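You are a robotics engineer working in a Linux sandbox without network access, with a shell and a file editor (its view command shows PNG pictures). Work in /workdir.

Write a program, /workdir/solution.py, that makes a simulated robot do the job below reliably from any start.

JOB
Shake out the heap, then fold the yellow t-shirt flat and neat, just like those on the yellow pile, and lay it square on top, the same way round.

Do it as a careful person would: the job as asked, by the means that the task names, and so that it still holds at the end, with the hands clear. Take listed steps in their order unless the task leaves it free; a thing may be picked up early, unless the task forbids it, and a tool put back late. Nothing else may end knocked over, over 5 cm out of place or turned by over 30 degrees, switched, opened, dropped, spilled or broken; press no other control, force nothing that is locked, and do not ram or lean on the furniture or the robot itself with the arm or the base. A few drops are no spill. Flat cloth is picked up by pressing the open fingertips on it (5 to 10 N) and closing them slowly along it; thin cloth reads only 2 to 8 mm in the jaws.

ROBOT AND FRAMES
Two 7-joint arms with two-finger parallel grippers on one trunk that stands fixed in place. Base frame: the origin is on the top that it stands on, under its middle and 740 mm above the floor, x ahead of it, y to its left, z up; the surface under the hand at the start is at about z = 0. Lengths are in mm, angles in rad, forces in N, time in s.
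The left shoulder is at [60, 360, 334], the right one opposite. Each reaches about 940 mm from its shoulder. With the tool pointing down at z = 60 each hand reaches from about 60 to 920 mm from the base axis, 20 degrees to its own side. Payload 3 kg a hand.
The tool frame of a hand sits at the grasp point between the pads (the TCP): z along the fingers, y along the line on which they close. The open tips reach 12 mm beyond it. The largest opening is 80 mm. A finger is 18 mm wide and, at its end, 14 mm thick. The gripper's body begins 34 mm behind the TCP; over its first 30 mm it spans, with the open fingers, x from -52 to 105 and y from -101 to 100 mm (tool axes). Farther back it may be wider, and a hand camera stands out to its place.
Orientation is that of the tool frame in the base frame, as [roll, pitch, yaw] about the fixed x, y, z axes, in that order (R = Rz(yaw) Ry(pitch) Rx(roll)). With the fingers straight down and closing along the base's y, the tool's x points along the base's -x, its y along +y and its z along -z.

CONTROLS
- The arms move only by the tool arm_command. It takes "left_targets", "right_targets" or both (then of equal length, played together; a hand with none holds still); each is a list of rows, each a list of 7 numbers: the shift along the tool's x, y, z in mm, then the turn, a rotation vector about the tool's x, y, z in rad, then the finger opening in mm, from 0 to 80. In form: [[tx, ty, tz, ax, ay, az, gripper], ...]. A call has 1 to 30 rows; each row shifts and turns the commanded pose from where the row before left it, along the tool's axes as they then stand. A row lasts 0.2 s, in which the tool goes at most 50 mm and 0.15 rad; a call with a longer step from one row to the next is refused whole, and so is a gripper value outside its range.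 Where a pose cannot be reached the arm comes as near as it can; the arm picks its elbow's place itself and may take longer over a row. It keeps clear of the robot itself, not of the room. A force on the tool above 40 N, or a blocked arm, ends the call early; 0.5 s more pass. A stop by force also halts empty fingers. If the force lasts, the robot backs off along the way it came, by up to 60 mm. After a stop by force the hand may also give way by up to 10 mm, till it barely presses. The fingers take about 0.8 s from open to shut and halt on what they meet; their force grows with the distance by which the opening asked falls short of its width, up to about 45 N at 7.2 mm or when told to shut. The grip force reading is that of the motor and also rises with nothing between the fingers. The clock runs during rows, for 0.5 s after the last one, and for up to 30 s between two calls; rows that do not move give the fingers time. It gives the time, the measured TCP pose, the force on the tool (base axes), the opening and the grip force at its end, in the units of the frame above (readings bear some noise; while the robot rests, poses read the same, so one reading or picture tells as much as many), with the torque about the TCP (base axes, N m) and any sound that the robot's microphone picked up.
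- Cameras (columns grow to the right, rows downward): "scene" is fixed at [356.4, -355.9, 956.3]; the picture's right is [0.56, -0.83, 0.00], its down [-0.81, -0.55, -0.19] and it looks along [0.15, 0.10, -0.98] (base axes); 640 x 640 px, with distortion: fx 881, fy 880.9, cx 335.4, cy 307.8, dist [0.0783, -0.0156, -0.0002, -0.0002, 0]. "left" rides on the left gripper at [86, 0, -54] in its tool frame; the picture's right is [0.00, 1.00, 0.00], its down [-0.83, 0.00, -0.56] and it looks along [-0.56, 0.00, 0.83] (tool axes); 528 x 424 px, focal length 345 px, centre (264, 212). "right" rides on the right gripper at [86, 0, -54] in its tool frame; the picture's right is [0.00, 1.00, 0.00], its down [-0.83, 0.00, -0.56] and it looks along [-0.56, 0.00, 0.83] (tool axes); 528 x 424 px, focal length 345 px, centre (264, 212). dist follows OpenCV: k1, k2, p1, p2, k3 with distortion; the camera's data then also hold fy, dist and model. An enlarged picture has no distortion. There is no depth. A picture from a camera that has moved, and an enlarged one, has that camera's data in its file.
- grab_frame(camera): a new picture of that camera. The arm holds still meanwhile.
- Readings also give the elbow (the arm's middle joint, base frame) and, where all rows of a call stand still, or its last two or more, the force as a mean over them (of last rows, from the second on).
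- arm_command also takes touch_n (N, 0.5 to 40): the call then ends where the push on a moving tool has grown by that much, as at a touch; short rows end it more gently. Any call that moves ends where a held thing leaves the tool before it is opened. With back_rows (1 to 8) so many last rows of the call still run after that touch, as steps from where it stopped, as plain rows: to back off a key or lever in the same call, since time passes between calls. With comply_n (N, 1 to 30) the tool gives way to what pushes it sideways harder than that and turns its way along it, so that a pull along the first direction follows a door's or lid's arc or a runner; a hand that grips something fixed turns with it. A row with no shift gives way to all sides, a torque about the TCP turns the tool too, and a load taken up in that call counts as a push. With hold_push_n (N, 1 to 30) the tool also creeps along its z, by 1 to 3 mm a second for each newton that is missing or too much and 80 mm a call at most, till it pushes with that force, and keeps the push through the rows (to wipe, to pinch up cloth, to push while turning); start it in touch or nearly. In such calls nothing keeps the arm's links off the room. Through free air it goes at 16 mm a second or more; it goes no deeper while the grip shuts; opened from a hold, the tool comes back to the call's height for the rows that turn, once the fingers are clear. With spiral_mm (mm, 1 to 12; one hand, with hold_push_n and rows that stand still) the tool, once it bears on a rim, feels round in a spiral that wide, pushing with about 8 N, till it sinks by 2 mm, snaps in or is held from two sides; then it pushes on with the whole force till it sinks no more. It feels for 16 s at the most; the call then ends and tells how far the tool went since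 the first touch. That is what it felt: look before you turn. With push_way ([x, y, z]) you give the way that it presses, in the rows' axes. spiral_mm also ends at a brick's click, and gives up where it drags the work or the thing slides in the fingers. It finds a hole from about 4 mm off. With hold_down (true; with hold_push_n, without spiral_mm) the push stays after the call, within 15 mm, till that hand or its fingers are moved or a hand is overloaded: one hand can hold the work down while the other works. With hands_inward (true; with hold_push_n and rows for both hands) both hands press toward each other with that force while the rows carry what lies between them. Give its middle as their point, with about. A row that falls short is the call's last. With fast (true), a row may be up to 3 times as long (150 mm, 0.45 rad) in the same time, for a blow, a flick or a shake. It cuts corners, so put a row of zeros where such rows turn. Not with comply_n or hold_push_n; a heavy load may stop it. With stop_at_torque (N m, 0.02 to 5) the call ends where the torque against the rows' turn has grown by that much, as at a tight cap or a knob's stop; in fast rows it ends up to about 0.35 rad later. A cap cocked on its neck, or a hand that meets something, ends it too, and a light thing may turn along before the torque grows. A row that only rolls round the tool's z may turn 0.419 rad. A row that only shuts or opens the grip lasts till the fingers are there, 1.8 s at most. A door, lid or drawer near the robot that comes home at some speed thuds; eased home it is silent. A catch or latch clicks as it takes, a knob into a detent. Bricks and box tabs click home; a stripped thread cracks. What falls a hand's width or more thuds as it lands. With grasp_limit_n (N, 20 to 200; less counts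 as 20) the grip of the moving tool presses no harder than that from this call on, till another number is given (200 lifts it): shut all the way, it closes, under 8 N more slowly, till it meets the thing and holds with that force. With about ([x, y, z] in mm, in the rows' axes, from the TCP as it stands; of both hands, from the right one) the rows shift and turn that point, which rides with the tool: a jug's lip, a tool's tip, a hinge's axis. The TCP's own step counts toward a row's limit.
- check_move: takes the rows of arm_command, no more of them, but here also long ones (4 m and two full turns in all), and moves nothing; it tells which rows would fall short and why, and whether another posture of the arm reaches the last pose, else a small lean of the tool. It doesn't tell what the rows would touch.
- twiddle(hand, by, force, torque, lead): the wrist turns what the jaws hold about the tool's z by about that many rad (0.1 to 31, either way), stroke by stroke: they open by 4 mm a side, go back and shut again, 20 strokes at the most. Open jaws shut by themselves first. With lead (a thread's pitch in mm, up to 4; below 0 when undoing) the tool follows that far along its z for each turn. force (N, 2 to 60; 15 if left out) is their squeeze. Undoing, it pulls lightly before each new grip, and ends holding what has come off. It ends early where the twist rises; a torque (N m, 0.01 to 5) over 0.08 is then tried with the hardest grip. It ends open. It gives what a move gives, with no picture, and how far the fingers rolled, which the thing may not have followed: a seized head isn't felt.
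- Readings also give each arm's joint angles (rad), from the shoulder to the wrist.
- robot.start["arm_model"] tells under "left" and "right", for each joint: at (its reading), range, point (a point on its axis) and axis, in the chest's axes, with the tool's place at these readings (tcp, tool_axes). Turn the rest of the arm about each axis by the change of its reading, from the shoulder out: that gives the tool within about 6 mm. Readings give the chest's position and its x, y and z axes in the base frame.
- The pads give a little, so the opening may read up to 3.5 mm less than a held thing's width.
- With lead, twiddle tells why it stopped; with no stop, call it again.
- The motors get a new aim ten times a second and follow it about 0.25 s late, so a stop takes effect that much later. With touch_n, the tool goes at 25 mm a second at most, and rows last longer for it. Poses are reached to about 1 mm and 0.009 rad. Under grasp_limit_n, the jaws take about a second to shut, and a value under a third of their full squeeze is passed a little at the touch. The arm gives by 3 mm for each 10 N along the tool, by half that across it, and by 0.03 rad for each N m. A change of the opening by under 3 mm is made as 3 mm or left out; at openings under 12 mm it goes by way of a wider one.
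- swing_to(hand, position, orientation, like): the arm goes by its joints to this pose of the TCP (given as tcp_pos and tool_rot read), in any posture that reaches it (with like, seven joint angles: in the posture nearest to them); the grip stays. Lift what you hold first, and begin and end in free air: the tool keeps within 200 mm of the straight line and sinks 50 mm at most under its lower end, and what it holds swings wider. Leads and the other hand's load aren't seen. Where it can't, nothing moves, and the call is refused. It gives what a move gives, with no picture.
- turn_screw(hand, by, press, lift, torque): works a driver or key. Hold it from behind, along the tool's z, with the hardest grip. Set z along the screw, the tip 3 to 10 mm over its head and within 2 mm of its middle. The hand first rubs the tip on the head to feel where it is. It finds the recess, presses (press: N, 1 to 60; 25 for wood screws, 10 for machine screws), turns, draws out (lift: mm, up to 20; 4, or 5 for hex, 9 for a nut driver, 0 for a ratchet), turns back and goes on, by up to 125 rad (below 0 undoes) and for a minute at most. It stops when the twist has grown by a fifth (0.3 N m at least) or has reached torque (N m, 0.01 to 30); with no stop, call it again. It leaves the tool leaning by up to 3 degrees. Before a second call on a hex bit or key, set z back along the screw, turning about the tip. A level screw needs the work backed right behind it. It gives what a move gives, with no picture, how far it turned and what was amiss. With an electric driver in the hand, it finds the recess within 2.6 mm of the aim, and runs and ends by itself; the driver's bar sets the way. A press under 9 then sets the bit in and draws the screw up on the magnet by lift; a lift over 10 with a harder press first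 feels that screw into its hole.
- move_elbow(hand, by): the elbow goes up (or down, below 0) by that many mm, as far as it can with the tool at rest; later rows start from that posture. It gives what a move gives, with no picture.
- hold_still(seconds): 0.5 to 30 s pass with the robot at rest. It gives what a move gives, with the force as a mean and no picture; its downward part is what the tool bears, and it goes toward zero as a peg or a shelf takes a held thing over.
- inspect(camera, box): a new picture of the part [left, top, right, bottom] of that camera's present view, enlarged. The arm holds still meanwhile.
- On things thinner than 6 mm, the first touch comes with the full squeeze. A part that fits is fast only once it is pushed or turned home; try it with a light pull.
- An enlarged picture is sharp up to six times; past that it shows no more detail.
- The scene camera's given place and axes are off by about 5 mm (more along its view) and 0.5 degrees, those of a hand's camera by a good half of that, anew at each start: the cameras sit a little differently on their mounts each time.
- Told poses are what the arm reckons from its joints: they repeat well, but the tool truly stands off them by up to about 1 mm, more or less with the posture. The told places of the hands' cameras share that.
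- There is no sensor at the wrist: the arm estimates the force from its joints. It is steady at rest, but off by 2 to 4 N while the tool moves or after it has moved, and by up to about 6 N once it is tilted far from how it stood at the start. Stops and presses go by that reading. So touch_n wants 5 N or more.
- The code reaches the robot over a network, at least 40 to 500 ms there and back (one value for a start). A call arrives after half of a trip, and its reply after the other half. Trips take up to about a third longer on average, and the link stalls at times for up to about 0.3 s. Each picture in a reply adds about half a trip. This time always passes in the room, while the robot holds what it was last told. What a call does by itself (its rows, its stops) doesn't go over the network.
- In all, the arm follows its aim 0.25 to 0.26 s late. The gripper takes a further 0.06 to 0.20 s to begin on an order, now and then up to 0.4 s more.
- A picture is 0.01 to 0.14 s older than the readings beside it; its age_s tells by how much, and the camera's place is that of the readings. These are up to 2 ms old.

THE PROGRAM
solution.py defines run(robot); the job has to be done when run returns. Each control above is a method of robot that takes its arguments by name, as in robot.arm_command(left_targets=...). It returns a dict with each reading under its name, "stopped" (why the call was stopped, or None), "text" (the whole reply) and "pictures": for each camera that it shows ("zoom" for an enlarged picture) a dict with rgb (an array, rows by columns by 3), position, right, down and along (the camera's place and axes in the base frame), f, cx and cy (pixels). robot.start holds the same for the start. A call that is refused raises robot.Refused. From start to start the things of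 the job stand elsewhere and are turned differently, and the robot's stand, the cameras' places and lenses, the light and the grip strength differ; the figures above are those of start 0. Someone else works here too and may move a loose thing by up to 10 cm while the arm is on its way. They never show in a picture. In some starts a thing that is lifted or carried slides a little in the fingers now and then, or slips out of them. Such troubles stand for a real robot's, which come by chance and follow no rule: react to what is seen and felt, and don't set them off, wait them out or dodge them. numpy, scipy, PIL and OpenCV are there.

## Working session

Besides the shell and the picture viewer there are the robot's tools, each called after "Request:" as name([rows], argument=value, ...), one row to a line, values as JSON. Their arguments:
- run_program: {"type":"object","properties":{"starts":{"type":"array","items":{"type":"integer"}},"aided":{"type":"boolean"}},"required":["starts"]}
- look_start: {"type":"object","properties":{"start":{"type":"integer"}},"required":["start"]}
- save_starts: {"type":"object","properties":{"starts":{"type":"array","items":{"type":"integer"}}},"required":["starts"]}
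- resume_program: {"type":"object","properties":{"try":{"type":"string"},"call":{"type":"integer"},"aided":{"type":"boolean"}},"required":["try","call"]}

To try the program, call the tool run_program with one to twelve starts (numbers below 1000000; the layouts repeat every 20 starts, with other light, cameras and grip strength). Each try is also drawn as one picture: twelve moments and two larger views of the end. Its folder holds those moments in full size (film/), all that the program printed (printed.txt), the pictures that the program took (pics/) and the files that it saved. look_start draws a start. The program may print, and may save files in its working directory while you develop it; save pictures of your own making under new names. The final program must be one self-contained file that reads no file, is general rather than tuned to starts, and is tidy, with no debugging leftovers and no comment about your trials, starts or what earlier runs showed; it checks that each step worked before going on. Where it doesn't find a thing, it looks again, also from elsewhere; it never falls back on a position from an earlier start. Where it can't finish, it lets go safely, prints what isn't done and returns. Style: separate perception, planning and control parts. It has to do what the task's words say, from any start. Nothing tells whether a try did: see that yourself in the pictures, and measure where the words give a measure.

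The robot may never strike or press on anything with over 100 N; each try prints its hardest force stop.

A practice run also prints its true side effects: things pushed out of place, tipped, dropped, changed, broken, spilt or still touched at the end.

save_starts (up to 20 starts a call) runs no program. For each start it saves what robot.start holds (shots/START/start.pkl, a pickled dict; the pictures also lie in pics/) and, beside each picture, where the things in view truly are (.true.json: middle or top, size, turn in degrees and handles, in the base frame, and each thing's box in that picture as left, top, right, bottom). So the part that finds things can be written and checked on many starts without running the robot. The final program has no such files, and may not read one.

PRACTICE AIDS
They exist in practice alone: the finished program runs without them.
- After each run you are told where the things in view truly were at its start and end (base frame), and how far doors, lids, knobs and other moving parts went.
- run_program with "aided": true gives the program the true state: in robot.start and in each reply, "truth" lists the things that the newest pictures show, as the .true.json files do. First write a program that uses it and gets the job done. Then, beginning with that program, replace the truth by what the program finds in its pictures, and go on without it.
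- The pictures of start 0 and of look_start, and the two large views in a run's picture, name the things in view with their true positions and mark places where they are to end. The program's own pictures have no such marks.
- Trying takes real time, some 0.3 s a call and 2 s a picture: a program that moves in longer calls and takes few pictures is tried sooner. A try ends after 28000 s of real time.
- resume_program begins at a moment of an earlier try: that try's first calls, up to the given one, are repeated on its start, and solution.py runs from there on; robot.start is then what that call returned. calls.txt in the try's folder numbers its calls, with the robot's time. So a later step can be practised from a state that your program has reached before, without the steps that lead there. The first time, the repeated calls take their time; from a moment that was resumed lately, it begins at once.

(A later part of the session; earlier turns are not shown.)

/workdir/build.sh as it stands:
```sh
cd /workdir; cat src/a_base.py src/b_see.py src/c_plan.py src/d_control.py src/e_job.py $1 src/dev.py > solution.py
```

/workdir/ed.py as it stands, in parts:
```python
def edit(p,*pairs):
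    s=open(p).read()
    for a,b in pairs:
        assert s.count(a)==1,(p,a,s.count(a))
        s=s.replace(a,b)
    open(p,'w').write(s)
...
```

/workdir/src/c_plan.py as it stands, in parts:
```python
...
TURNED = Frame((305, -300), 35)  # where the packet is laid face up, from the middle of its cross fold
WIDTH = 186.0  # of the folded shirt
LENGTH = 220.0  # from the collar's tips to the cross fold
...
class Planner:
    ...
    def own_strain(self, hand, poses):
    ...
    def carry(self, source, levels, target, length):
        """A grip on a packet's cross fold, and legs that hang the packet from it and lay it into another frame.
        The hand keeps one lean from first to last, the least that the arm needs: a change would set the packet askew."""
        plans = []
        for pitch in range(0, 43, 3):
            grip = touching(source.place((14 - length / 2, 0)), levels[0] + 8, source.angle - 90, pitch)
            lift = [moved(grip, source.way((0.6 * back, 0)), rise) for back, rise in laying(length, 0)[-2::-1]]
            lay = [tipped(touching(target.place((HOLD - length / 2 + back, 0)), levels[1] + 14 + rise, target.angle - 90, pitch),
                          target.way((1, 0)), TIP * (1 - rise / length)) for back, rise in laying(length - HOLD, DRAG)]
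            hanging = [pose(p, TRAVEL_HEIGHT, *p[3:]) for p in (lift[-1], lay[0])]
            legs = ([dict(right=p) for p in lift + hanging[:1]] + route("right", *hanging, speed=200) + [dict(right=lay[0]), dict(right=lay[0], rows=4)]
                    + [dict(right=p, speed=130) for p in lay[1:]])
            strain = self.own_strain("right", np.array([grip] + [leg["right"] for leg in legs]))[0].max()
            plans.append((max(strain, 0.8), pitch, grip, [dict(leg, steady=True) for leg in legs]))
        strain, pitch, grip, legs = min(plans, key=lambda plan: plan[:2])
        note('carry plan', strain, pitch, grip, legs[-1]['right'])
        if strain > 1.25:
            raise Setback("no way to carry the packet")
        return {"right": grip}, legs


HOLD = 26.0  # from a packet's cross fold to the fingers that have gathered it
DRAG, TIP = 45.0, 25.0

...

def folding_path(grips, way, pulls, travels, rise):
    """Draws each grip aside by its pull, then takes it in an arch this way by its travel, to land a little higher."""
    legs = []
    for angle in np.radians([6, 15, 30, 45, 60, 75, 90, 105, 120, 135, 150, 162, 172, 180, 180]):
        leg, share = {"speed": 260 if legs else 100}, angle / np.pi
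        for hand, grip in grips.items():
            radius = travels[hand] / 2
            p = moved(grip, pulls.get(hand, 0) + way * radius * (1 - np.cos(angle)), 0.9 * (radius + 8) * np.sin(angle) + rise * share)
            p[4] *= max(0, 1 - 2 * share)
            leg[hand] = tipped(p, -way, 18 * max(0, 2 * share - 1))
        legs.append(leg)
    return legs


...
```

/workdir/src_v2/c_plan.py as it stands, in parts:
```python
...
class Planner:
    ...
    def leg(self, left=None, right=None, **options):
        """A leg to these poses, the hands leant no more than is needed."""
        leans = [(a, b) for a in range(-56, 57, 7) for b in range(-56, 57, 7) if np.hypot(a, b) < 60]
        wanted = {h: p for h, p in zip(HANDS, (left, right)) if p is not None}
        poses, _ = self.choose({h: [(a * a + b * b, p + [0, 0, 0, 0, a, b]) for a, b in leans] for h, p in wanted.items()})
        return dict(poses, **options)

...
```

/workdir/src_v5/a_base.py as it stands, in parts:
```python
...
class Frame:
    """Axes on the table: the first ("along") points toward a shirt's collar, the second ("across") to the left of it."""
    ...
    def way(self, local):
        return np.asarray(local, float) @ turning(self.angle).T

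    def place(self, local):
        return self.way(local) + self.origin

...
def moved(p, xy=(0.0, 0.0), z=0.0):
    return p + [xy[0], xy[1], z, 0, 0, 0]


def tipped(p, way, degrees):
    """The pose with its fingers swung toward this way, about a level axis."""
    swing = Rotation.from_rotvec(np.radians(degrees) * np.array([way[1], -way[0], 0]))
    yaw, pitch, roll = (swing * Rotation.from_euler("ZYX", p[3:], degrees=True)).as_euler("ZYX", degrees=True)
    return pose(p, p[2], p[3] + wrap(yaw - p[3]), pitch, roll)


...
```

```bash
cd /workdir; cat src/e_job.py src/dev.py; cat t_mock.py t_half.py; cat mock.py
```

```text
# ---------------------------------------------------------------- the job

TIME_LIMIT = 2400.0


class Job:
    """Each step looks at the shirt, does one thing to it and names the step that comes next."""

    def __init__(self, robot):
        self.arms, self.planner = Arms(robot), Planner()
        self.hands = Handling(self.arms, self.planner)
        self.misses = self.stackings = 0
        self.lays, self.was_face_down, self.on_print = [], False, None

    def run(self):
        step = self.begin
        for _ in range(200):
            if step is None or self.arms.readings["t"] > TIME_LIMIT:
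                break
            try:
                note('STEP', step.__name__)
                step, self.misses = step(), 0
            except Setback as setback:
                note('SETBACK', str(setback)[:150])
                self.misses += 1
                self.hands.clear()
                if not isinstance(setback, Miss) or self.misses > 4:
                    step, self.misses = self.begin, 0
        if step is not None:
            self.hands.clear()
            print("Not done: the shirt does not lie folded and square on the pile.")

    def deeper(self):
        """How much farther in from the cloth's edge to pinch, after pinches that caught nothing."""
        return 5.0 * self.misses

    def look_at_pile(self):
        for place in PILE_VIEWS:
            pile = find_pile(self.hands.view_from(place))
            if pile:
                self.planner.pile = pile
                return
        if not self.planner.pile:
            raise Setback("the pile is not in view")

    def loose_cloth(self, places):
        """The largest piece of yellow cloth beside the pile, from the first of these places that shows one."""
        for place in places:
            picture = self.hands.view_from(place)
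            for patch in cloth_patches(picture, 4.0, self.planner.pile.hides(picture, 4.0)):
                return patch
        return None

    def survey(self, name):
        cloth = self.loose_cloth([SURVEY])
        if not cloth:
            raise Setback("the shirt is not in view")
        note('look', name, cloth.area)
        return cloth

    def take(self, wishes, opening, level=2.0):
        grips, _ = self.planner.pinches(wishes, level)
        self.hands.take(grips, opening)
        return grips

    def hang(self, grips):
        self.hands.move(*trailing_path(grips))
        self.hands.let_go(["right"], 40)
        return self.stretch_out

    def hang_by(self, cloth, tips):
        """Hangs the cloth up by the one of these tips that is the most pointed and the easiest to reach."""
        def effort(tip):
            try:
                return len(cloth.near(tip)) / 25 + self.planner.pinches({"right": tip_wish(cloth, tip, 25)})[1] / 2
            except Setback:
                return np.inf

        return self.hang(self.take({"right": tip_wish(cloth, min(tips, key=effort), 25 + self.deeper())}, 40))

    def turn_by(self, shirt, hem, hem_across):
        """Takes the shirt by this point of its hem and by the shoulder above, pulls it taut and turns it over."""
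        across = np.clip(collar_tip(shirt)[1], -58, -48) + 53 - SHOULDER_HOLD
        shoulder = shirt.place(outermost(shirt, shirt.patch, (1, 0), across - 3, across + 3) - (18 + self.deeper(), 0))
        axis = line_heading(dict(left=shoulder, right=hem))
        grips = self.take(dict(left=(shoulder, axis + 90, axis - 180), right=(hem, axis + 90, axis - 180 * (axis > 100))), 40)
        self.hands.move(*hoisting(grips, turning_path(grips, hem_across, min(norm(shoulder - hem) - 5, 355))[0]))
        self.hands.move(*turning_path(grips, hem_across, self.arms.tauten(410) - 4))
        self.hands.let_go(HANDS, 30)
        return self.fold_sides

    def carry(self, source, levels, target, length):
        grips, legs = self.planner.carry(source, levels, target, length - 2 * self.deeper())
        self.hands.take(grips, 60, 8.0)
        self.hands.move(*legs)
        self.hands.let_go(["right"], 26, target.way((-1, 0)))

    def begin(self):
        self.hands.clear()
        self.look_at_pile()
        self.stackings = 0
        return self.shake_out

    def shake_out(self):
        cloth = self.loose_cloth([SURVEY, *PILE_VIEWS])
        if not cloth:
            return self.lift_off_pile
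        note('look heap', cloth.area)
        return self.hang_by(cloth, cloth.corners())

    def lift_off_pile(self):
        """Feels for the shirt on the pile, spot by spot."""
        pile = self.planner.pile
        spot = pile.place([(20, 0), (-55, -45), (70, 45), (70, -45), (-55, 45)][self.misses])
        return self.hang(self.take({"right": (spot, pile.angle, pile.angle - 90)}, 50, Pile.TOP + 10))

    def stretch_out(self):
        """What hung lowest is a corner of the shirt. Once both ends of the trail are corners, it is spread between them."""
        cloth = self.survey('cone')
        held = cloth.extreme(direction(-55))
        lowest = cloth.farthest_from(held)
        note('length', norm(lowest - held))
        if norm(lowest - held) < 455:
            return self.hang_by(cloth, [lowest])
        grips = self.take({"left": tip_wish(cloth, lowest, 24 + self.deeper()), "right": tip_wish(cloth, held, 20 + self.deeper())}, 40)
        self.hands.move(*spreading_path(grips))
        self.hands.let_go(HANDS, 40)
        return self.open_out

    def open_out(self):
        """With a hem corner at the right end, the shirt can be taken by that and the shoulder above it."""
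        cloth = self.survey('diag')
        left, right = cloth.extreme(direction(115)), cloth.extreme(direction(-65))
        shirt = diagonal_shirt(cloth, right, left, -1)
        if shirt:
            self.lays, self.was_face_down = [], False
            return self.turn_by(shirt, right + (22 + self.deeper()) * cloth.inward(right), 125)
        if diagonal_shirt(cloth, left, right, 1):
            return self.hang_by(cloth, [left])
        return self.hang_by(cloth, [cloth.extreme(direction(degrees)) for degrees in (10, 40)])

    def fold_sides(self):
        """Turns the shirt over until it lies smooth and face down with its near side folded; then folds the far side."""
        cloth = self.survey('line')
        lay = Lay(cloth, LAY)
        shirt, patience = lay.shirt, 1 + 0.12 * len(self.lays)
        face_down = not shows_front(shirt) and not self.was_face_down
        flaws = ((1 - lay.flatness) / 0.17, norm(lay.sleeve_off) / 36, norm(lay.hem_off) / 14, lay.crooked / 6,
                 abs(lay.fold(0) - SIDE_FOLD(0)) / 14, abs(lay.fold(400) - SIDE_FOLD(400)) / 13)
        note('flaws', face_down, flaws, max(flaws) / patience)
        if not face_down or max(flaws) > patience:
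            if len(self.lays) > 6 or max(self.lays[-2:] + [lay.flatness]) < 0.55 and len(self.lays) > 1:
                return self.hang_by(cloth, [shirt.place(collar_tip(shirt))])
            hem = outermost(shirt, cloth, (-1, 0), -HEM_HOLD - 3, -HEM_HOLD + 3) + (22 + self.deeper(), 0)
            step = self.turn_by(shirt, shirt.place(hem), HEM_HOLD)
            self.lays.append(lay.flatness)
            self.was_face_down = face_down
            return step
        opening, inset = 28.0, 8 + self.deeper()
        points = dict(left=lay.sleeve + shirt.way((-13, 9 + inset)), right=lay.hem + shirt.way((16, inset)))
        pulls = dict(left=lay.sleeve_off, right=np.zeros(2))
        ends = {h: shirt.local(p + pulls[h]) for h, p in points.items()}
        travels = {h: 2 * (lay.fold(along) - 2 * SIDE_FOLD(along) - across) - opening - 6 for h, (along, across) in ends.items()}
        note('far fold', ends, travels)
        grips = self.take({h: (p, shirt.angle + 90, shirt.angle - 180) for h, p in points.items()}, opening)
        self.hands.move(*folding_path(grips, shirt.way((0, 1)), pulls, travels, 12))
        self.hands.let_go(HANDS, 24, shirt.way((0, 1)))
        return self.fold_in_half

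    def fold_in_half(self):
        cloth = self.survey('strip')
        strip = Packet(cloth, LAY.angle)
        if abs(strip.width - WIDTH) > 22 or strip.length < 405 or strip.sticks_out > 25:
            raise Setback("the sides are not folded straight")
        opening, inset = 34.0, 11 + self.deeper()
        points = {h: cloth.extreme(strip.way((-1, side))) + strip.way((inset, -10 * side)) for h, side in zip(HANDS, (-1, 1))}
        travels = {h: 2 * (strip.length / 2 - LENGTH - strip.local(p)[0]) - opening - 12 for h, p in points.items()}
        note('half fold', travels)
        grips = self.take({h: (points[h], strip.angle, strip.angle - turn) for h, turn in zip(HANDS, (270, 90))}, opening)
        self.hands.move(*folding_path(grips, strip.way((1, 0)), {}, travels, 18))
        self.hands.let_go(HANDS, 22, strip.way((1, 0)))
        return self.turn_face_up

    def turn_face_up(self):
        packet = Packet(self.survey('packet'), LAY.angle)
        if abs(packet.length - LENGTH) > 30 or abs(packet.width - WIDTH) > 28:
            raise Setback("the shirt is not folded in half")
        points = {h: packet.place((12 + self.deeper() - packet.length / 2, side * (packet.width / 2 - 16))) for h, side in zip(HANDS, (-1, 1))}
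        grips = self.take({h: (points[h], packet.angle, packet.angle - turn) for h, turn in zip(HANDS, (270, 90))}, 46)
        self.hands.move(*flipping_path(grips, packet.length))
        self.hands.let_go(HANDS, 26, TURNED.way((-1, 0)))
        return self.stack

    def stack(self):
        self.look_at_pile()
        cloth = self.survey('turned')
        packet, flowers = Packet(cloth, TURNED.angle), cloth.prints()
        if not flowers or abs(packet.length - 230) > 35 or abs(packet.width - WIDTH) > 30:
            raise Setback("the packet is not neat")
        self.on_print = Frame(flowers[0].local(packet.origin), packet.angle - flowers[0].angle), packet.length
        note('flower', packet.local(flowers[0].origin), flowers[0].angle - packet.angle)
        self.carry(packet, (0, Pile.TOP), self.aim(), packet.length)
        self.stackings += 1
        return self.inspect

    def aim(self):
        return Frame(self.planner.pile.place((7, 0)), self.planner.pile.angle)

    def inspect(self):
        if self.loose_cloth([SURVEY]):
            raise Setback("the packet is not on the pile")
        picture = self.hands.view_from(PILE_VIEWS[0])
        note('look stacked')
        flowers = [flower for patch in cloth_patches(picture, Pile.TOP + 18) for flower in patch.prints()]
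        if not flowers:
            raise Setback("the packet's front does not show")
        flower, (relative, length) = min(flowers, key=lambda f: norm(f.origin - self.aim().origin)), self.on_print
        packet = Frame(flower.place(relative.origin), flower.angle + relative.angle)
        offset, twist = self.aim().local(packet.origin), wrap(packet.angle - self.aim().angle)
        note('stacked', offset, twist)
        if np.abs(offset).max() + 1.5 * abs(twist) < 22:
            return None
        if self.stackings > 2 or norm(offset) > 60 or abs(twist) > 35:
            raise Setback("the packet does not lie square")
        self.carry(packet, (Pile.TOP, 0), Frame(TURNED.place((length / 2, 0)), TURNED.angle), length)
        return self.stack


def run(robot):
    Job(robot).run()


import time as _t, json as _j, traceback as _tb
_log=open('log.txt','w')
def _f(x):
    if isinstance(x,dict): return '{'+' '.join(f'{k}:{_f(v)}' for k,v in x.items())+'}'
    if isinstance(x,(list,tuple,np.ndarray)): return '['+' '.join(_f(v) for v in x)+']'
    if isinstance(x,(float,np.floating)): return '%.0f'%x if abs(x)>=20 else '%.2f'%x
    return str(x)
def note(*a):
    _log.write(' '.join(_f(x) for x in a)+'\n'); _log.flush()
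class _Spy:
    def __init__(s,r): s._r=r; s.start=r.start; s.Refused=r.Refused; s.n=0; s.t0=_t.time()
    def __getattr__(s,name):
        def call(**kw):
            r=getattr(s._r,name)(**kw); s.n+=1
            if 'left_tcp_pos' in r:
                hs=[h for h in HANDS if h+'_targets' in kw] or HANDS
                note(' #%d t=%.1f/%d'%(s.n,r['t'],_t.time()-s.t0),'PUSH' if 'hold_push_n' in kw else '' if name=='arm_command' else name,*[f"{h[0]}{_f(r[h+'_tcp_pos'])} w{r[h+'_gripper_width']} F{np.round(r[h+'_ft_force']).astype(int).tolist()} q3={r[h+'_joint angles'][2]:.1f} e{_f(r[h+'_elbow'])}" for h in hs],(r['stopped'] or '')[:110],*[l[:200] for l in r['text'].split('\n') if 'out of reach' in l or 'sound' in l or 'heard' in l])
            elif 'truth' in r:
                T=r['truth']; T=T['things'] if isinstance(T,dict) else T
                for t in T:
                    if t['name']=='yellow t-shirt': note(' #%d TRUE'%s.n,kw.get('camera'),t.get('own_corners'),t.get('neck'),t.get('lies_open'),t.get('top_z'),'box',t.get('corners'))
            elif name=='grab_frame': note(' #%d PIC'%s.n,kw['camera'])
            return r
        return call
_run=run
def run(robot):
    try: _run(_Spy(robot))
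    except Exception as e:
        note('EXC',_tb.format_exc()[-600:]); print('EXC',repr(e)[:150])
TIME_LIMIT = 520.0
import numpy as np,cv2,mock,os,sys,time
os.system('sh build.sh'); os.chdir('/tmp')
G={}; exec(open('/workdir/solution.py').read(),G)
def patch(poly,fl=None):
    m=np.zeros((980,880),'u1'); cv2.fillPoly(m,[(np.array(poly)-G['MAP_ORIGIN']).astype('i4')],1)
    c=cv2.findContours(m,cv2.RETR_EXTERNAL,cv2.CHAIN_APPROX_NONE)[0][0]; P=G['Patch'](c,np.zeros((980,880,3),'u1')); P.prints=lambda least=0:[fl] if fl else []; return P
F=G['Frame']; L=G['LAY']; C=np.array([(0,-150),(255,-152),(242,-192),(331,-247),(406,-93),(427,-50),(414,0),(427,50),(406,93),(0,93)]); T=G['TURNED']
C[-1]=(0,85); side=L.place(np.minimum(C,[999,95])); strip=L.place([(0,-85),(406,-96),(427,-50),(414,0),(427,50),(406,96),(0,85)]); pack=L.place(np.clip(C,[205,-93],[999,93]))
D=F((0,0),66); D.origin=np.array([367,-448])-D.place((0,-150))
diag=D.place([(0,-150),(255,-152),(242,-192),(331,-247),(427,-50),(414,0),(427,50),(331,247)])
R=np.array([(-113,-93),(113,-93),(113,93),(-113,93)])
for pc,hd in (((250,-575),7),((102,-553),11),((103,-566),-4),((190,-576),-10))[:int(sys.argv[1])]:
  P=G['Pile'](pc,hd); P.hides=lambda *a:None; G['find_pile']=lambda p:P; off=F(P.place((25,10)),hd+3)
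  seq=[patch(x) for x in ([(214,-361),(305,-461),(426,-356),(342,-251)],[(572,-446),(380,-100),(270,-20),(200,-100)],diag,side)]+[patch(side,T)]*0+[patch(strip),patch(pack),patch(T.place(R+[113,0]),F(T.place((113,0)),T.angle)),None,patch(off.place(R),off),patch(T.place(R+[113,0]),F(T.place((113,0)),T.angle)),None,patch(P.place(R),P)]
  seq.insert(3,patch(side,T))
  it=iter(seq); G['cloth_patches']=lambda *a,**k:[x for x in [next(it)] if x]
  G['note']=lambda *a:print(' '.join(G['_f'](x) for x in a)) if len(sys.argv)>2 or a[0] in('SETBACK','carry plan','far fold','half fold','grips') or (a[0]=='  plan' and max(a[3])>0.85) else None
  t=time.time(); M=mock.Mock(verbose=len(sys.argv)>2); G['_run'](M); print('time',M.t,time.time()-t)
import numpy as np,cv2,mock,os,sys,time
os.system('sh build.sh'); os.chdir('/tmp')
G={}; exec(open('/workdir/solution.py').read(),G)
def patch(poly,fl=None):
    m=np.zeros((980,880),'u1'); cv2.fillPoly(m,[(np.array(poly)-G['MAP_ORIGIN']).astype('i4')],1)
    c=cv2.findContours(m,cv2.RETR_EXTERNAL,cv2.CHAIN_APPROX_NONE)[0][0]; P=G['Patch'](c,np.zeros((980,880,3),'u1')); return P
L=G['LAY']; P=G['Pile']((190,-576),0); P.hides=lambda *a:None
G['cloth_patches']=lambda *a,**k:[patch(L.place([(0,-85),(406,-96),(427,-50),(414,0),(427,50),(406,96),(0,85)]))]
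G['note']=lambda *a:print(' '.join(G['_f'](x) for x in a))
M=mock.Mock(verbose=True); J=G['Job'](M); J.planner.pile=P; J.hands.clear()
op=J.arms.play
def play(t,o):
    if len(t)==2: print(np.hstack([t['left'],t['right']]).round()[::2].astype(int))
    op(t,o); print('left',M.q['left'].round(2),M.A['left'].fk(M.q['left'])[2][[3,4,6]].round().tolist(),'right',M.A['right'].fk(M.q['right'])[2][[3,4,6]].round().tolist())
J.arms.play=play; J.fold_in_half()
"""Kinematics-only stand-in for the robot, to check paths offline."""
import numpy as np,kin,copy
from scipy.spatial.transform import Rotation as Rot
def segd(a,b,c,d):
    s=np.linspace(0,1,9)[:,None]; P=a+(b-a)*s; Q=c+(d-c)*s
    return np.linalg.norm(P[:,None]-Q[None],axis=2).min()
class Mock:
    class Refused(Exception): pass
    def __init__(s,pics=None,verbose=True):
        s.A={'left':kin.L,'right':kin.Rr}; s.q={h:a.q0.copy() for h,a in s.A.items()}; s.w={h:80. for h in s.A}; s.t=0
        s.cmd={h:s.A[h].fk(s.q[h])[:2] for h in s.A}; s.start=s.read(); s.pics=pics; s.verbose=verbose; s.bad=0
    def read(s):
        r={'t':s.t,'stopped':None,'text':''}
        for h in s.A:
            p,R,_,_=s.A[h].fk(s.q[h]); r[h+'_tcp_pos']=p.tolist(); r[h+'_tool_rot']=Rot.from_matrix(R).as_euler('xyz').tolist()
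            r[h+'_gripper_width']=max(s.w[h],3.); r[h+'_ft_force']=[0,0,0]; r[h+'_joint angles']=s.q[h].tolist(); r[h+'_elbow']=s.A[h].fk(s.q[h])[2][3].tolist()
        return r
    def caps(s,h):
        p,R,P,_=s.A[h].fk(s.q[h]); z=R[:,2]
        return [(P[0]*[1,1,0],P[0],80),(P[0],P[3],75),(P[3],P[4],55),(P[4],p-207*z,48),(p-230*z,p-100*z,45),(p-66*z-70*R[:,1],p-66*z+70*R[:,1],34),(p-60*z,p-60*z+85*R[:,0],25)]
    def arm_command(s,left_targets=None,right_targets=None,fast=False,**kw):
        T={h:t for h,t in(('left',left_targets),('right',right_targets)) if t}; n=len(next(iter(T.values()))); assert n<=30
        err={h:0 for h in T}; mar={h:(9,0) for h in T}; gap=(1e9,); own={h:1e9 for h in T}; jump=0
        for i in range(n):
            for h in T:
                r=T[h][i]; k=3 if fast else 1
                assert np.linalg.norm(r[:3])<=50*k and np.linalg.norm(r[3:6])<=.15*k and 0<=r[6]<=80,r
                p,R=s.cmd[h]; p=p+R@r[:3]; R=R@Rot.from_rotvec(r[3:6]).as_matrix(); s.cmd[h]=(p,R); s.w[h]=r[6]
                q0=s.q[h]; s.q[h],ep,er=s.A[h].ik(p,R,s.q[h],25); err[h]=max(err[h],ep,er*200); jump=max(jump,np.abs(s.q[h]-q0).max())
                m=np.minimum(s.q[h]-s.A[h].lim[:,0],s.A[h].lim[:,1]-s.q[h]); mar[h]=min(mar[h],(round(m.min(),2),int(m.argmin())+1))
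                C=s.caps(h); own[h]=min(own[h],min(segd(a[0],a[1],b[0],b[1])-a[2]-b[2] for a in C[:2] for b in C[4:]))
            Cl,Cr=s.caps('left'),s.caps('right')
            gap=min(gap,min((round(segd(a[0],a[1],b[0],b[1])-a[2]-b[2]),i,ia,ib) for ia,a in enumerate(Cl) for ib,b in enumerate(Cr)))
        s.t+=n*.2+.5
        flag=max(err.values())>3 or min(m[0] for m in mar.values())<0.05 or gap[0]<12 or min(own.values())<20
        s.bad+=flag
        if s.verbose or flag: print('BAD ' if flag else '    ','t=%.1f'%s.t,n,{h[0]:(s.cmd[h][0].round().astype(int).tolist(),'err %.0f'%err[h],'mar %.2f j%d'%mar[h],'own %.0f'%own[h],'q3 %.1f'%s.q[h][2]) for h in T},'gap',gap,'jump %.2f'%jump)
        return s.read()
    def grab_frame(s,camera): return {'pictures':{camera:None}}
    def swing_to(s,hand,position,orientation,like):
        R=Rot.from_euler('xyz',orientation).as_matrix(); q,ep,er=s.A[hand].ik(np.array(position),R,like,60)
        print('   SWING',hand,s.q[hand].round(2),'->',q.round(2)); s.q[hand]=q; s.cmd[hand]=(np.array(position),R); s.t+=2
        return s.read()
```

```bash
cd /workdir; time python3 t_mock.py 1 2>&1 | cut -c1-260; python3 t_half.py | cut -c1-250
```

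```text
   SWING right [-0.34 -0.16  0.52  1.76  0.19  2.1   0.2 ] -> [ 0.11 -0.14  0.11  1.76  0.15  2.09  0.25]
grips {right:[401 -354 14.30 -5.26 0.00 0.00]}
grips {left:[273 -44 14.30 -84 0.00 0.00] right:[559 -430 15.17 -52 -6.00 0.00]}
grips {left:[470 -74 17.15 -152 30 0.00] right:[368 -423 16.90 73 24 0.00]}
   SWING right [-0.56 -0.19  0.71  1.76  0.21  2.11  0.16] -> [ 0.11 -0.14  0.11  1.76  0.15  2.09  0.25]
grips {left:[305 -7.76 14.30 -58 0.00 0.00] right:[497 -318 14.30 -58 0.00 0.00]}
far fold {left:[318 -230] right:[16.33 -142]} {left:234 right:79}
grips {left:[455 13.96 15.17 -25 -6.00 0.00] right:[556 -283 14.30 -55 0.00 0.00]}
   SWING left [ 0.66 -0.4  -0.31  2.24 -0.13  1.29 -0.11] -> [ 0.3  -0.38 -0.    2.24 -0.    1.28 -0.22]
   SWING right [-1.31  0.69  1.98  1.76 -0.2   2.11  0.84] -> [ 0.11 -0.14  0.11  1.76  0.15  2.09  0.25]
half fold {left:346 right:346}
grips {left:[505 -323 16.90 -100 -24 0.00] right:[382 -412 14.30 35 0.00 0.00]}
BAD  t=118.7 15 {'l': ([308, -40, 35], 'err 0', 'mar 0.45 j6', 'own 233', 'q3 0.4'), 'r': ([184, -128, 32], 'err 0', 'mar 0.13 j4', 'own 82', 'q3 0.2')} gap (-50, 13, 2, 4) jump 0.34
BAD  t=120.2 5 {'l': ([294, -20, 129], 'err 0', 'mar 0.36 j4', 'own 219', 'q3 0.2'), 'r': ([171, -108, 126], 'err 0', 'mar 0.13 j4', 'own 107', 'q3 0.3')} gap (-66, 1, 2, 4) jump 0.67
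   SWING right [ 0.52 -0.14 -0.27  1.77  0.13  2.09  0.3 ] -> [ 0.11 -0.14  0.11  1.76  0.15  2.09  0.25]
grips {left:[390 -155 16.48 -145 -18.00 0.00] right:[268 -242 16.90 20 24 0.00]}
  plan 18 strain [0.00 0.00 0.00 0.38 0.00 0.00 0.88] at 16 lean [12.59 4.46]
   SWING left [ 1.3  -0.59 -0.81  2.22 -0.43  1.38  0.15] -> [ 0.3  -0.38 -0.    2.24 -0.    1.28 -0.22]
   SWING right [-0.3  -0.16  0.48  1.76  0.18  2.1   0.2 ] -> [ 0.11 -0.14  0.11  1.76  0.15  2.09  0.25]
carry plan 0.80 24 [318 -295 23 -55 24 0.00] [171 -588 71 -72 22 27]
grips {right:[318 -295 23 -55 24 0.00]}
   SWING right [-0.36 -0.16  0.54  1.76  0.19  2.11  0.19] -> [ 0.11 -0.14  0.11  1.76  0.15  2.09  0.25]
carry plan 2.47 6 [176 -580 63 -80 6.00 0.00] [327 -286 27 -52 5.44 25]
SETBACK no way to carry the packet
grips {right:[517 -243 15.90 5.10 -12.00 0.00]}
SETBACK the shirt is not in view
SETBACK no way to reach [[164.0, -662.0]]
Traceback (most recent call last):
  File "/workdir/t_mock.py", line 18, in <module>
    t=time.time(); M=mock.Mock(verbose=len(sys.argv)>2); G['_run'](M); print('time',M.t,time.time()-t)
                                                         ~~~~~~~~~^^^
  File "<string>", line 1046, in run
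  File "<string>", line 838, in run
  File "<string>", line 921, in shake_out
  File "<string>", line 866, in loose_cloth
  File "/workdir/t_mock.py", line 16, in <lambda>
    it=iter(seq); G['cloth_patches']=lambda *a,**k:[x for x in [next(it)] if x]
                                                                ~~~~^^^^
StopIteration
     t=0.9 2 {'l': ([646, -44, 270], 'err 0', 'mar 1.16 j2', 'own 356', 'q3 0.0'), 'r': ([381, -573, 272], 'err 0', 'mar 0.37 j4', 'own 213', 'q3 0.0')} gap (403, 0, 5, 5) jump 0.00
  plan 1 strain [0.00 0.00 0.00 0.00 0.00 0.00 0.00] at 0 lean [0.00 0.00]
     t=1.6 1 {'l': ([646, -44, 330], 'err 0', 'mar 1.19 j2', 'own 348', 'q3 0.0'), 'r': ([381, -573, 332], 'err 0', 'mar 0.47 j4', 'own 218', 'q3 0.0')} gap (403, 0, 5, 5) jump 0.18
  plan 1 strain [0.00 0.00 0.00 0.00 0.00 0.00 0.00] at 0 lean [0.00 0.00]
     t=2.3 1 {'l': ([646, -44, 370], 'err 0', 'mar 1.12 j4', 'own 335', 'q3 0.0'), 'r': ([381, -573, 370], 'err 0', 'mar 0.54 j4', 'own 227', 'q3 0.0')} gap (403, 0, 5, 5) jump 0.11
  plan 9 strain [0.00 0.00 0.00 0.00 0.00 0.00 0.00] at 0 lean [0.00 0.00]
[[ 604   61  395  -15    0    0  381 -573  370    0    0    0]
 [ 480  230  420  -30    0    0  381 -573  370    0    0    0]
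 [ 480  230  420  -30    0    0  431 -469  435    0   17    0]
 [ 480  230  420  -30    0    0  448 -355  500    0   34    0]
 [ 480  230  420  -30    0    0  430 -240  500    0   34    0]]
     t=4.6 9 {'l': ([480, 230, 420], 'err 0', 'mar 0.80 j4', 'own 273', 'q3 -0.1'), 'r': ([430, -240, 500], 'err 0', 'mar 0.54 j4', 'own 214', 'q3 0.5')} gap (279, 7, 5, 5) jump 0.44
left [ 0.36 -0.38 -0.05  2.24 -0.02  1.28 -0.21] [[24.0, 378.0, 658.0], [396.0, 257.0, 627.0], [480.0, 230.0, 520.0]] right [[93.0, -330.0, 657.0], [474.0, -258.0, 720.0], [486.0, -240.0, 583.0]]
   SWING right [-0.3  -0.16  0.48  1.76  0.18  2.1   0.2 ] -> [ 0.11 -0.14  0.11  1.76  0.15  2.09  0.25]
look strip 76238
packet [327 -204] 125 size 427 181 out 6.28 full 0.99
half fold {left:346 right:346}
grips {left:[505 -323 16.90 -100 -24 0.00] right:[382 -412 14.30 35 0.00 0.00]}
  plan 18 strain [0.00 0.34 0.39 0.52 0.00 0.00 0.63] at 17 lean [5.58 12.12]
[[ 480  230  420  -30    0    0  427 -272  454    9   25    0]
 [ 480  230  420  -30    0    0  415 -332  361   26    8    0]
 [ 480  230  420  -30   -1    0  382 -412  314   35    0    1]
 [ 525  126  386  -53   -9    0  382 -412  314   35   -1    2]
 [ 551   10  351  -77  -18    0  382 -412  314   35   -1    3]
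 [ 559 -117  317 -100  -27    0  382 -412  314   35   -2    5]
 [ 505 -323  317 -100  -30    0  382 -412  314   35   -4    9]
 [ 505 -323  107 -100  -27   -1  382 -412  104   35   -2   12]
 [ 507 -311   46 -100  -24    0  382 -412   46   35    0    0]]
     t=10.7 18 {'l': ([506, -321, 22], 'err 0', 'mar 0.54 j2', 'own 273', 'q3 0.1'), 'r': ([382, -412, 20], 'err 0', 'mar 0.14 j4', 'own 167', 'q3 -0.0')} gap (55, 17, 5, 5) jump 0.38
left [ 0.91  1.19  0.09  1.07  0.39  0.63 -1.11] [[254.0, 101.0, 375.0], [449.0, -189.0, 196.0], [513.0, -281.0, 114.0]] right [[233.0, -355.0, 611.0], [316.0, -354.0, 227.0], [382.0, -412.0, 120.0]]
     t=12.2 5 {'l': ([506, -321, 22], 'err 0', 'mar 0.54 j2', 'own 328', 'q3 0.1'), 'r': ([382, -412, 20], 'err 0', 'mar 0.20 j4', 'own 167', 'q3 -0.0')} gap (55, 0, 5, 5) jump 0.02
     t=13.1 2 {'l': ([506, -321, 22], 'err 0', 'mar 0.54 j2', 'own 328', 'q3 0.1'), 'r': ([382, -412, 20], 'err 0', 'mar 0.21 j4', 'own 167', 'q3 -0.1')} gap (55, 0, 5, 5) jump 0.02
  plan 15 strain [0.00 0.00 0.37 0.44 0.00 0.00 0.63] at 14 lean [22 29]
[[ 505 -323   35 -100  -30    2  381 -411   32   35   -1    7]
 [ 492 -304  101 -100  -30    4  369 -393   99   35    4   16]
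 [ 456 -253  164 -100  -26   -1  333 -341  161   35   12   20]
 [ 406 -182  189 -100  -22   -8  283 -270  186   35   22   19]
 [ 357 -111  170 -100  -26   -9  234 -199  167   35   29    6]
 [ 321  -59  113 -101  -27   -2  197 -147  111   35   26   -1]
 [ 309  -41   57 -101  -23    4  185 -129   54   35   20   -5]
 [ 308  -40   35 -102  -15    6  184 -128   32   35   17   -7]]
BAD  t=16.6 15 {'l': ([308, -40, 35], 'err 0', 'mar 0.53 j6', 'own 240', 'q3 0.3'), 'r': ([184, -128, 32], 'err 0', 'mar 0.13 j4', 'own 82', 'q3 0.2')} gap (-39, 13, 2, 4) jump 0.27
left [ 0.92  0.47  0.26  2.41  1.42 -0.04 -2.05] [[172.0, 178.0, 580.0], [212.0, -7.0, 236.0], [302.0, -12.0, 131.0]] right [[137.0, -253.0, 633.0], [182.0, -150.0, 256.0], [201.0, -102.0, 127.0]]
  plan 5 strain [0.00 0.00 0.24 0.44 0.00 0.00 0.63] at 0 lean [4.99 1.16]
[[ 308  -40   35 -102  -15    6  184 -128   32   35   17   -7]
 [ 294  -20   49 -102  -15    6  171 -108   46   35   17   -7]
 [ 294  -20  129 -102  -20    6  171 -108  126   35   18   -7]]
BAD  t=18.1 5 {'l': ([294, -20, 129], 'err 0', 'mar 0.38 j4', 'own 227', 'q3 0.2'), 'r': ([171, -108, 126], 'err 0', 'mar 0.13 j4', 'own 107', 'q3 0.3')} gap (-48, 1, 2, 4) jump 0.40
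left [ 0.96  0.09  0.19  2.65  1.17  0.11 -1.76] [[111.0, 261.0, 641.0], [198.0, 54.0, 319.0], [290.0, 16.0, 222.0]] right [[48.0, -336.0, 659.0], [164.0, -123.0, 351.0], [189.0, -81.0, 221.0]]
real	0m32.640s
user	0m41.811s
sys	0m3.034s
```

```bash
cd /workdir; cat ed.py; python3 - <<'E'
from ed import *
edit('src/c_plan.py', [
("""        for pitch in range(0, 43, 3):
""","""        for tip, pitch in product((25, 10), range(0, 43, 3)):
"""),
("TIP * (1 - rise / length))","tip * (1 - rise / length))"),
("plans.append((max(strain, 0.8), pitch, grip,","plans.append((max(strain, 0.8), pitch - 2 * tip, grip,"),
("DRAG, TIP = 45.0, 25.0","DRAG = 45.0"),
("def folding_path(grips, way, pulls, travels, rise):","def folding_path(grips, way, pulls, travels, rise, tip):"),
("tipped(p, -way, 18 * max(0, 2 * share - 1))","tipped(p, -way, tip * max(0, 2 * share - 1))"),
])
edit('src/e_job.py', [
("pulls, travels, 12))","pulls, travels, 12, 18))"),
("{}, travels, 18))","{}, travels, 18, 0))"),
])
E
python3 t_half.py | cut -c1-250 | tail -18
```

```text
def edit(p,*pairs):
    s=open(p).read()
    for a,b in pairs:
        assert s.count(a)==1,(p,a,s.count(a))
        s=s.replace(a,b)
    open(p,'w').write(s)
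def between(p,a,b,new):
    s=open(p).read(); i=s.index(a); j=s.index(b,i); open(p,'w').write(s[:i]+new+s[j:])
     t=13.1 2 {'l': ([506, -321, 22], 'err 0', 'mar 0.54 j2', 'own 328', 'q3 0.1'), 'r': ([382, -412, 20], 'err 0', 'mar 0.21 j4', 'own 167', 'q3 -0.1')} gap (55, 0, 5, 5) jump 0.02
  plan 15 strain [0.00 0.00 0.37 0.44 0.00 0.00 0.63] at 14 lean [22 29]
[[ 505 -323   35 -100  -30    2  381 -411   32   35   -1    7]
 [ 492 -304  101 -100  -30    4  369 -393   99   35    4   16]
 [ 456 -253  164 -100  -26   -1  333 -341  161   35   12   20]
 [ 406 -182  189 -100  -22   -8  283 -270  186   35   22   19]
 [ 357 -111  170 -100  -26   -9  234 -199  167   35   29    6]
 [ 321  -59  113 -101  -27   -2  197 -147  111   35   26   -1]
 [ 309  -41   57 -101  -23    4  185 -129   54   35   20   -5]
 [ 308  -40   35 -102  -15    6  184 -128   32   35   17   -7]]
BAD  t=16.6 15 {'l': ([308, -40, 35], 'err 0', 'mar 0.53 j6', 'own 240', 'q3 0.3'), 'r': ([184, -128, 32], 'err 0', 'mar 0.13 j4', 'own 82', 'q3 0.2')} gap (-39, 13, 2, 4) jump 0.27
left [ 0.92  0.47  0.26  2.41  1.42 -0.04 -2.05] [[172.0, 178.0, 580.0], [212.0, -7.0, 236.0], [302.0, -12.0, 131.0]] right [[137.0, -253.0, 633.0], [182.0, -150.0, 256.0], [201.0, -102.0, 127.0]]
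  plan 5 strain [0.00 0.00 0.24 0.44 0.00 0.00 0.63] at 0 lean [4.99 1.16]
[[ 308  -40   35 -102  -15    6  184 -128   32   35   17   -7]
 [ 294  -20   49 -102  -15    6  171 -108   46   35   17   -7]
 [ 294  -20  129 -102  -20    6  171 -108  126   35   18   -7]]
BAD  t=18.1 5 {'l': ([294, -20, 129], 'err 0', 'mar 0.38 j4', 'own 227', 'q3 0.2'), 'r': ([171, -108, 126], 'err 0', 'mar 0.13 j4', 'own 107', 'q3 0.3')} gap (-48, 1, 2, 4) jump 0.40
left [ 0.96  0.09  0.19  2.65  1.17  0.11 -1.76] [[111.0, 261.0, 641.0], [198.0, 54.0, 319.0], [290.0, 16.0, 222.0]] right [[48.0, -336.0, 659.0], [164.0, -123.0, 351.0], [189.0, -81.0, 221.0]]Traceback (most recent call last):
  File "<stdin>", line 2, in <module>
  File "/workdir/ed.py", line 3, in edit
    for a,b in pairs:
        ^^^
ValueError: too many values to unpack (expected 2)
```

```bash
cd /workdir; python3 - <<'E'
from ed import *
edit('src/c_plan.py', 
("""        for pitch in range(0, 43, 3):
""","""        for tip, pitch in product((25, 10), range(0, 43, 3)):
"""),
("TIP * (1 - rise / length))","tip * (1 - rise / length))"),
("plans.append((max(strain, 0.8), pitch, grip,","plans.append((max(strain, 0.8), pitch - 2 * tip, grip,"),
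("DRAG, TIP = 45.0, 25.0","DRAG = 45.0"),
("def folding_path(grips, way, pulls, travels, rise):","def folding_path(grips, way, pulls, travels, rise, tip):"),
("tipped(p, -way, 18 * max(0, 2 * share - 1))","tipped(p, -way, tip * max(0, 2 * share - 1))"),
)
edit('src/e_job.py', 
("pulls, travels, 12))","pulls, travels, 12, 18))"),
("{}, travels, 18))","{}, travels, 18, 0))"),
)
E
python3 t_half.py | cut -c1-250 | tail -18; grep -n "other arm" -r runs/01[5-7]*/log.txt | cut -c1-300 | head
```

```text
     t=13.1 2 {'l': ([506, -321, 22], 'err 0', 'mar 0.54 j2', 'own 328', 'q3 0.1'), 'r': ([382, -412, 20], 'err 0', 'mar 0.21 j4', 'own 167', 'q3 -0.1')} gap (55, 0, 5, 5) jump 0.02
  plan 15 strain [0.00 0.00 0.23 0.40 0.00 0.00 0.48] at 13 lean [26 30]
[[ 505 -323   35 -100  -30    1  381 -411   32   35   -1    7]
 [ 492 -304  101 -100  -32    1  369 -393   99   35    5   15]
 [ 456 -253  164 -100  -30   -2  333 -341  161   35   13   18]
 [ 406 -182  189 -100  -26   -8  283 -270  186   35   23   16]
 [ 357 -111  170 -100  -25  -12  234 -199  167   35   29    8]
 [ 321  -59  113 -100  -24  -12  197 -147  111   35   29    6]
 [ 309  -41   57 -100  -20   -9  185 -129   54   35   25    5]
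 [ 308  -40   35 -100  -15   -7  184 -128   32   35   22    5]]
     t=16.6 15 {'l': ([308, -40, 35], 'err 0', 'mar 0.58 j4', 'own 282', 'q3 0.2'), 'r': ([184, -128, 32], 'err 0', 'mar 0.15 j4', 'own 83', 'q3 0.2')} gap (21, 13, 2, 4) jump 0.31
left [ 0.87  0.42  0.16  2.45  0.84  0.27 -1.56] [[180.0, 196.0, 589.0], [258.0, 25.0, 244.0], [325.0, -18.0, 131.0]] right [[139.0, -251.0, 631.0], [189.0, -144.0, 257.0], [219.0, -114.0, 125.0]]
  plan 5 strain [0.00 0.00 0.15 0.47 0.00 0.00 0.48] at 2 lean [3.80 2.00]
[[ 308  -40   35 -100  -15   -7  184 -128   32   35   22    5]
 [ 294  -20   49 -100  -15   -7  171 -108   46   35   22    5]
 [ 294  -20  129 -100  -18   -8  171 -108  126   35   24    4]]
     t=18.1 5 {'l': ([294, -20, 129], 'err 0', 'mar 0.44 j4', 'own 272', 'q3 0.1'), 'r': ([171, -108, 126], 'err 0', 'mar 0.14 j4', 'own 106', 'q3 0.2')} gap (18, 1, 2, 4) jump 0.21
left [ 0.9   0.09  0.1   2.6   0.8   0.45 -1.5 ] [[121.0, 269.0, 642.0], [251.0, 63.0, 333.0], [314.0, 8.0, 223.0]] right [[63.0, -336.0, 660.0], [189.0, -131.0, 349.0], [208.0, -92.0, 218.0]]
runs/015_start7/log.txt:286: #146 t=417.0/2488  l[272 3.20 85] w3.7 F[-2, 0, -2] q3=1.1 e[233 327 609] r[161 -81 83] w3.4 F[0, 1, -1] q3=0.5 e[88 -284 651] stopped in row 16 (left hand): the arm was blocked (arm near the other arm); the commanded pose is now the mea
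runs/015_start7/log.txt:287:SETBACK stopped in row 16 (left hand): the arm was blocked (arm near the other arm); the commanded pose is now the measured one
runs/015_start8/log.txt:315: #159 t=488.1/2897  l[485 -308 169] w40.0 F[0, 0, 1] q3=0.2 e[251 135 474] r[373 -396 169] w39.8 F[0, -1, 0] q3=-0.3 e[51 -388 659] stopped in row 16 (right hand): the arm was blocked (forearm on the other arm); the commanded pose is now the 
runs/015_start8/log.txt:316:SETBACK stopped in row 16 (right hand): the arm was blocked (forearm on the other arm); the commanded pose is now the measured o
runs/015_start9/log.txt:48: #24 t=64.3/444  l[187 -162 313] w40.1 F[0, 0, -2] q3=0.5 e[74 290 653] r[543 -427 312] w39.6 F[0, 1, -1] q3=0.1 e[81 -357 660] stopped in row 13 (left hand): the arm was blocked (arm near the other arm); the commanded pose is now the mea left hand out of reach, approached
runs/015_start9/log.txt:49:SETBACK stopped in row 13 (left hand): the arm was blocked (arm near the other arm); the commanded pose is now the measured one
runs/017_start12/log.txt:190: #93 t=279.2/2093  l[498 -324 30] w33.9 F[0, -1, 0] q3=0.7 e[308 149 354] r[381 -417 21] w33.9 F[-1, 0, 1] q3=0.0 e[230 -366 613]  left hand out of reach, approached as far as the arm can: row 18 (row 18: the arm would meet the other arm; short by 10.0 mm and 0.0 rad)
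runs/017_start13/log.txt:139: #67 t=211.1/1606  l[508 -315 32] w34.6 F[-3, -2, 2] q3=0.6 e[306 147 366] r[380 -406 20] w34.2 F[1, 0, 0] q3=0.0 e[230 -360 613]  left hand out of reach, approached as far as the arm can: row 18 (row 18: the arm would meet the other arm; short by 10.0 mm and 0.0 rad)
runs/017_start15/log.txt:177: #84 t=289.4/2083  l[510 -292 30] w33.9 F[0, 0, 1] q3=0.7 e[318 162 360] r[381 -403 20] w33.9 F[0, 0, 0] q3=0.0 e[234 -348 610]  left hand out of reach, approached as far as the arm can: row 18 (row 18: the arm would meet the other arm; short by 10.0 mm and 0.0 rad)
runs/017_start15/log.txt:179: #86 t=292.8/2112 PUSH l[512 -294 18.80] w17.0 F[1, 0, -1] q3=0.7 e[315 156 350] r[379 -406 15.40] w17.0 F[0, 0, 0] q3=0.0 e[239 -349 607] stopped in row 1 (right hand): the arm was blocked (forearm on the other arm); the commanded pose is now the m
```

```bash
cd /workdir; time python3 t_mock.py 4 2>&1 | grep -v -e SWING -e "^grips" -e "fold" | cut -c1-260
```

```text
  plan 18 strain [0.00 0.00 0.00 0.38 0.00 0.00 0.88] at 16 lean [12.59 4.46]
carry plan 0.80 -26 [318 -295 23 -55 24 0.00] [171 -588 71 -72 22 27]
carry plan 2.47 -44 [176 -580 63 -80 6.00 0.00] [327 -286 27 -52 5.44 25]
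SETBACK no way to carry the packet
SETBACK the shirt is not in view
SETBACK no way to reach [[164.0, -662.0]]
Traceback (most recent call last):
  File "/workdir/t_mock.py", line 18, in <module>
    t=time.time(); M=mock.Mock(verbose=len(sys.argv)>2); G['_run'](M); print('time',M.t,time.time()-t)
                                                         ~~~~~~~~~^^^
  File "<string>", line 1046, in run
  File "<string>", line 838, in run
  File "<string>", line 921, in shake_out
  File "<string>", line 866, in loose_cloth
  File "/workdir/t_mock.py", line 16, in <lambda>
    it=iter(seq); G['cloth_patches']=lambda *a,**k:[x for x in [next(it)] if x]
                                                                ~~~~^^^^
StopIteration
real	0m27.287s
user	0m35.903s
sys	0m1.956s
```

```bash
cd /workdir; python3 - <<'E'
from ed import *
edit('src/c_plan.py', 
("WIDTH = 186.0 ","ASIDE = Frame((400, -305), 15)  # the middle of a packet that is taken back from the pile\nWIDTH = 186.0 "),
)
edit('src/e_job.py', 
("Frame(TURNED.place((length / 2, 0)), TURNED.angle), length)","ASIDE, length)"),
)
E
time python3 t_mock.py 4 2>&1 | grep -v -e SWING -e "^grips" -e "fold" | cut -c1-260
```

```text
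  plan 18 strain [0.00 0.00 0.00 0.38 0.00 0.00 0.88] at 16 lean [12.59 4.46]
carry plan 0.80 -26 [318 -295 23 -55 24 0.00] [171 -588 71 -72 22 27]
carry plan 0.80 22 [176 -585 65 -80 42 0.00] [317 -333 29 -66 41 13.35]
  plan 5 strain [1.52 0.00 0.00 0.00] at 3 lean [9.83]
SETBACK no room for the arms
SETBACK the shirt is not in view
SETBACK no way to reach [[164.0, -662.0]]
Traceback (most recent call last):
  File "/workdir/t_mock.py", line 18, in <module>
    t=time.time(); M=mock.Mock(verbose=len(sys.argv)>2); G['_run'](M); print('time',M.t,time.time()-t)
                                                         ~~~~~~~~~^^^
  File "<string>", line 1047, in run
  File "<string>", line 839, in run
  File "<string>", line 922, in shake_out
  File "<string>", line 867, in loose_cloth
  File "/workdir/t_mock.py", line 16, in <lambda>
    it=iter(seq); G['cloth_patches']=lambda *a,**k:[x for x in [next(it)] if x]
                                                                ~~~~^^^^
StopIteration
real	0m27.160s
user	0m35.255s
sys	0m2.804s
```

```bash
cd /workdir; sed -i 's/ASIDE = Frame((400, -305), 15)/ASIDE = Frame((440, -335), 5)/' src/c_plan.py
time python3 t_mock.py 4 2>&1 | grep -v -e SWING -e "^grips" -e "fold" | cut -c1-260
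```

```text
  plan 18 strain [0.00 0.00 0.00 0.38 0.00 0.00 0.88] at 16 lean [12.59 4.46]
carry plan 0.80 -26 [318 -295 23 -55 24 0.00] [171 -588 71 -72 22 27]
carry plan 0.80 13 [176 -584 65 -80 33 0.00] [354 -347 29 -79 32 11.87]
  plan 5 strain [1.71 0.00 0.00 0.00] at 3 lean [12.75]
SETBACK no room for the arms
SETBACK the shirt is not in view
SETBACK no way to reach [[164.0, -662.0]]
Traceback (most recent call last):
  File "/workdir/t_mock.py", line 18, in <module>
    t=time.time(); M=mock.Mock(verbose=len(sys.argv)>2); G['_run'](M); print('time',M.t,time.time()-t)
                                                         ~~~~~~~~~^^^
  File "<string>", line 1047, in run
  File "<string>", line 839, in run
  File "<string>", line 922, in shake_out
  File "<string>", line 867, in loose_cloth
  File "/workdir/t_mock.py", line 16, in <lambda>
    it=iter(seq); G['cloth_patches']=lambda *a,**k:[x for x in [next(it)] if x]
                                                                ~~~~^^^^
StopIteration
real	0m28.854s
user	0m38.087s
sys	0m2.411s
```

```bash
cd /workdir; python3 - <<'E'
from ed import *
edit('src/c_plan.py', 
("product((25, 10), range","product((25, 12, 0), range"),
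("""            strain = self.own_strain("right", np.array([grip] + [leg["right"] for leg in legs]))[0].max()
""","""            off = moved(lay[-1], target.way((-24, 0)), 50)
            strain = self.own_strain("right", np.array([grip, off] + [leg["right"] for leg in legs]))[0].max()
"""),
)
E
time python3 t_mock.py 4 2>&1 | grep -v -e SWING -e "^grips" -e "fold" | cut -c1-260
```

```text
  plan 18 strain [0.00 0.00 0.00 0.38 0.00 0.00 0.88] at 16 lean [12.59 4.46]
carry plan 0.80 -26 [318 -295 23 -55 24 0.00] [171 -588 71 -72 22 27]
carry plan 0.80 42 [176 -585 65 -80 42 0.00] [354 -348 29 -85 42 0.00]
carry plan 0.80 -26 [318 -295 23 -55 24 0.00] [171 -588 71 -72 22 27]
time 217.29999999999998 27.738974809646606
  plan 18 strain [0.00 0.00 0.00 0.38 0.00 0.00 0.88] at 16 lean [12.59 4.46]
carry plan 0.80 -17 [319 -296 23 -55 33 0.00] [24 -573 71 -64 30 29]
carry plan 0.80 42 [29 -568 65 -76 42 0.00] [354 -348 29 -85 42 0.00]
carry plan 0.80 -17 [319 -296 23 -55 33 0.00] [24 -573 71 -64 30 29]
time 219.29999999999998 24.411630868911743
  plan 18 strain [0.00 0.00 0.00 0.38 0.00 0.00 0.88] at 16 lean [12.59 4.46]
carry plan 0.80 -17 [319 -296 23 -55 33 0.00] [23 -565 71 -79 30 29]
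carry plan 0.80 42 [29 -562 65 -91 42 0.00] [354 -348 29 -85 42 0.00]
carry plan 0.80 -17 [319 -296 23 -55 33 0.00] [23 -565 71 -79 30 29]
time 219.69999999999996 26.415144205093384
  plan 18 strain [0.00 0.00 0.00 0.38 0.00 0.00 0.88] at 16 lean [12.59 4.46]
carry plan 0.80 -14 [319 -296 23 -55 36 0.00] [110 -567 71 -83 32 30]
carry plan 0.80 42 [117 -564 65 -97 42 0.00] [354 -348 29 -85 42 0.00]
carry plan 0.80 -14 [319 -296 23 -55 36 0.00] [110 -567 71 -83 32 30]
time 218.89999999999998 23.129884958267212
real	1m43.805s
user	2m24.360s
sys	0m3.393s
```

```bash
cd /workdir; sh build.sh
```

```text
(no output)
```

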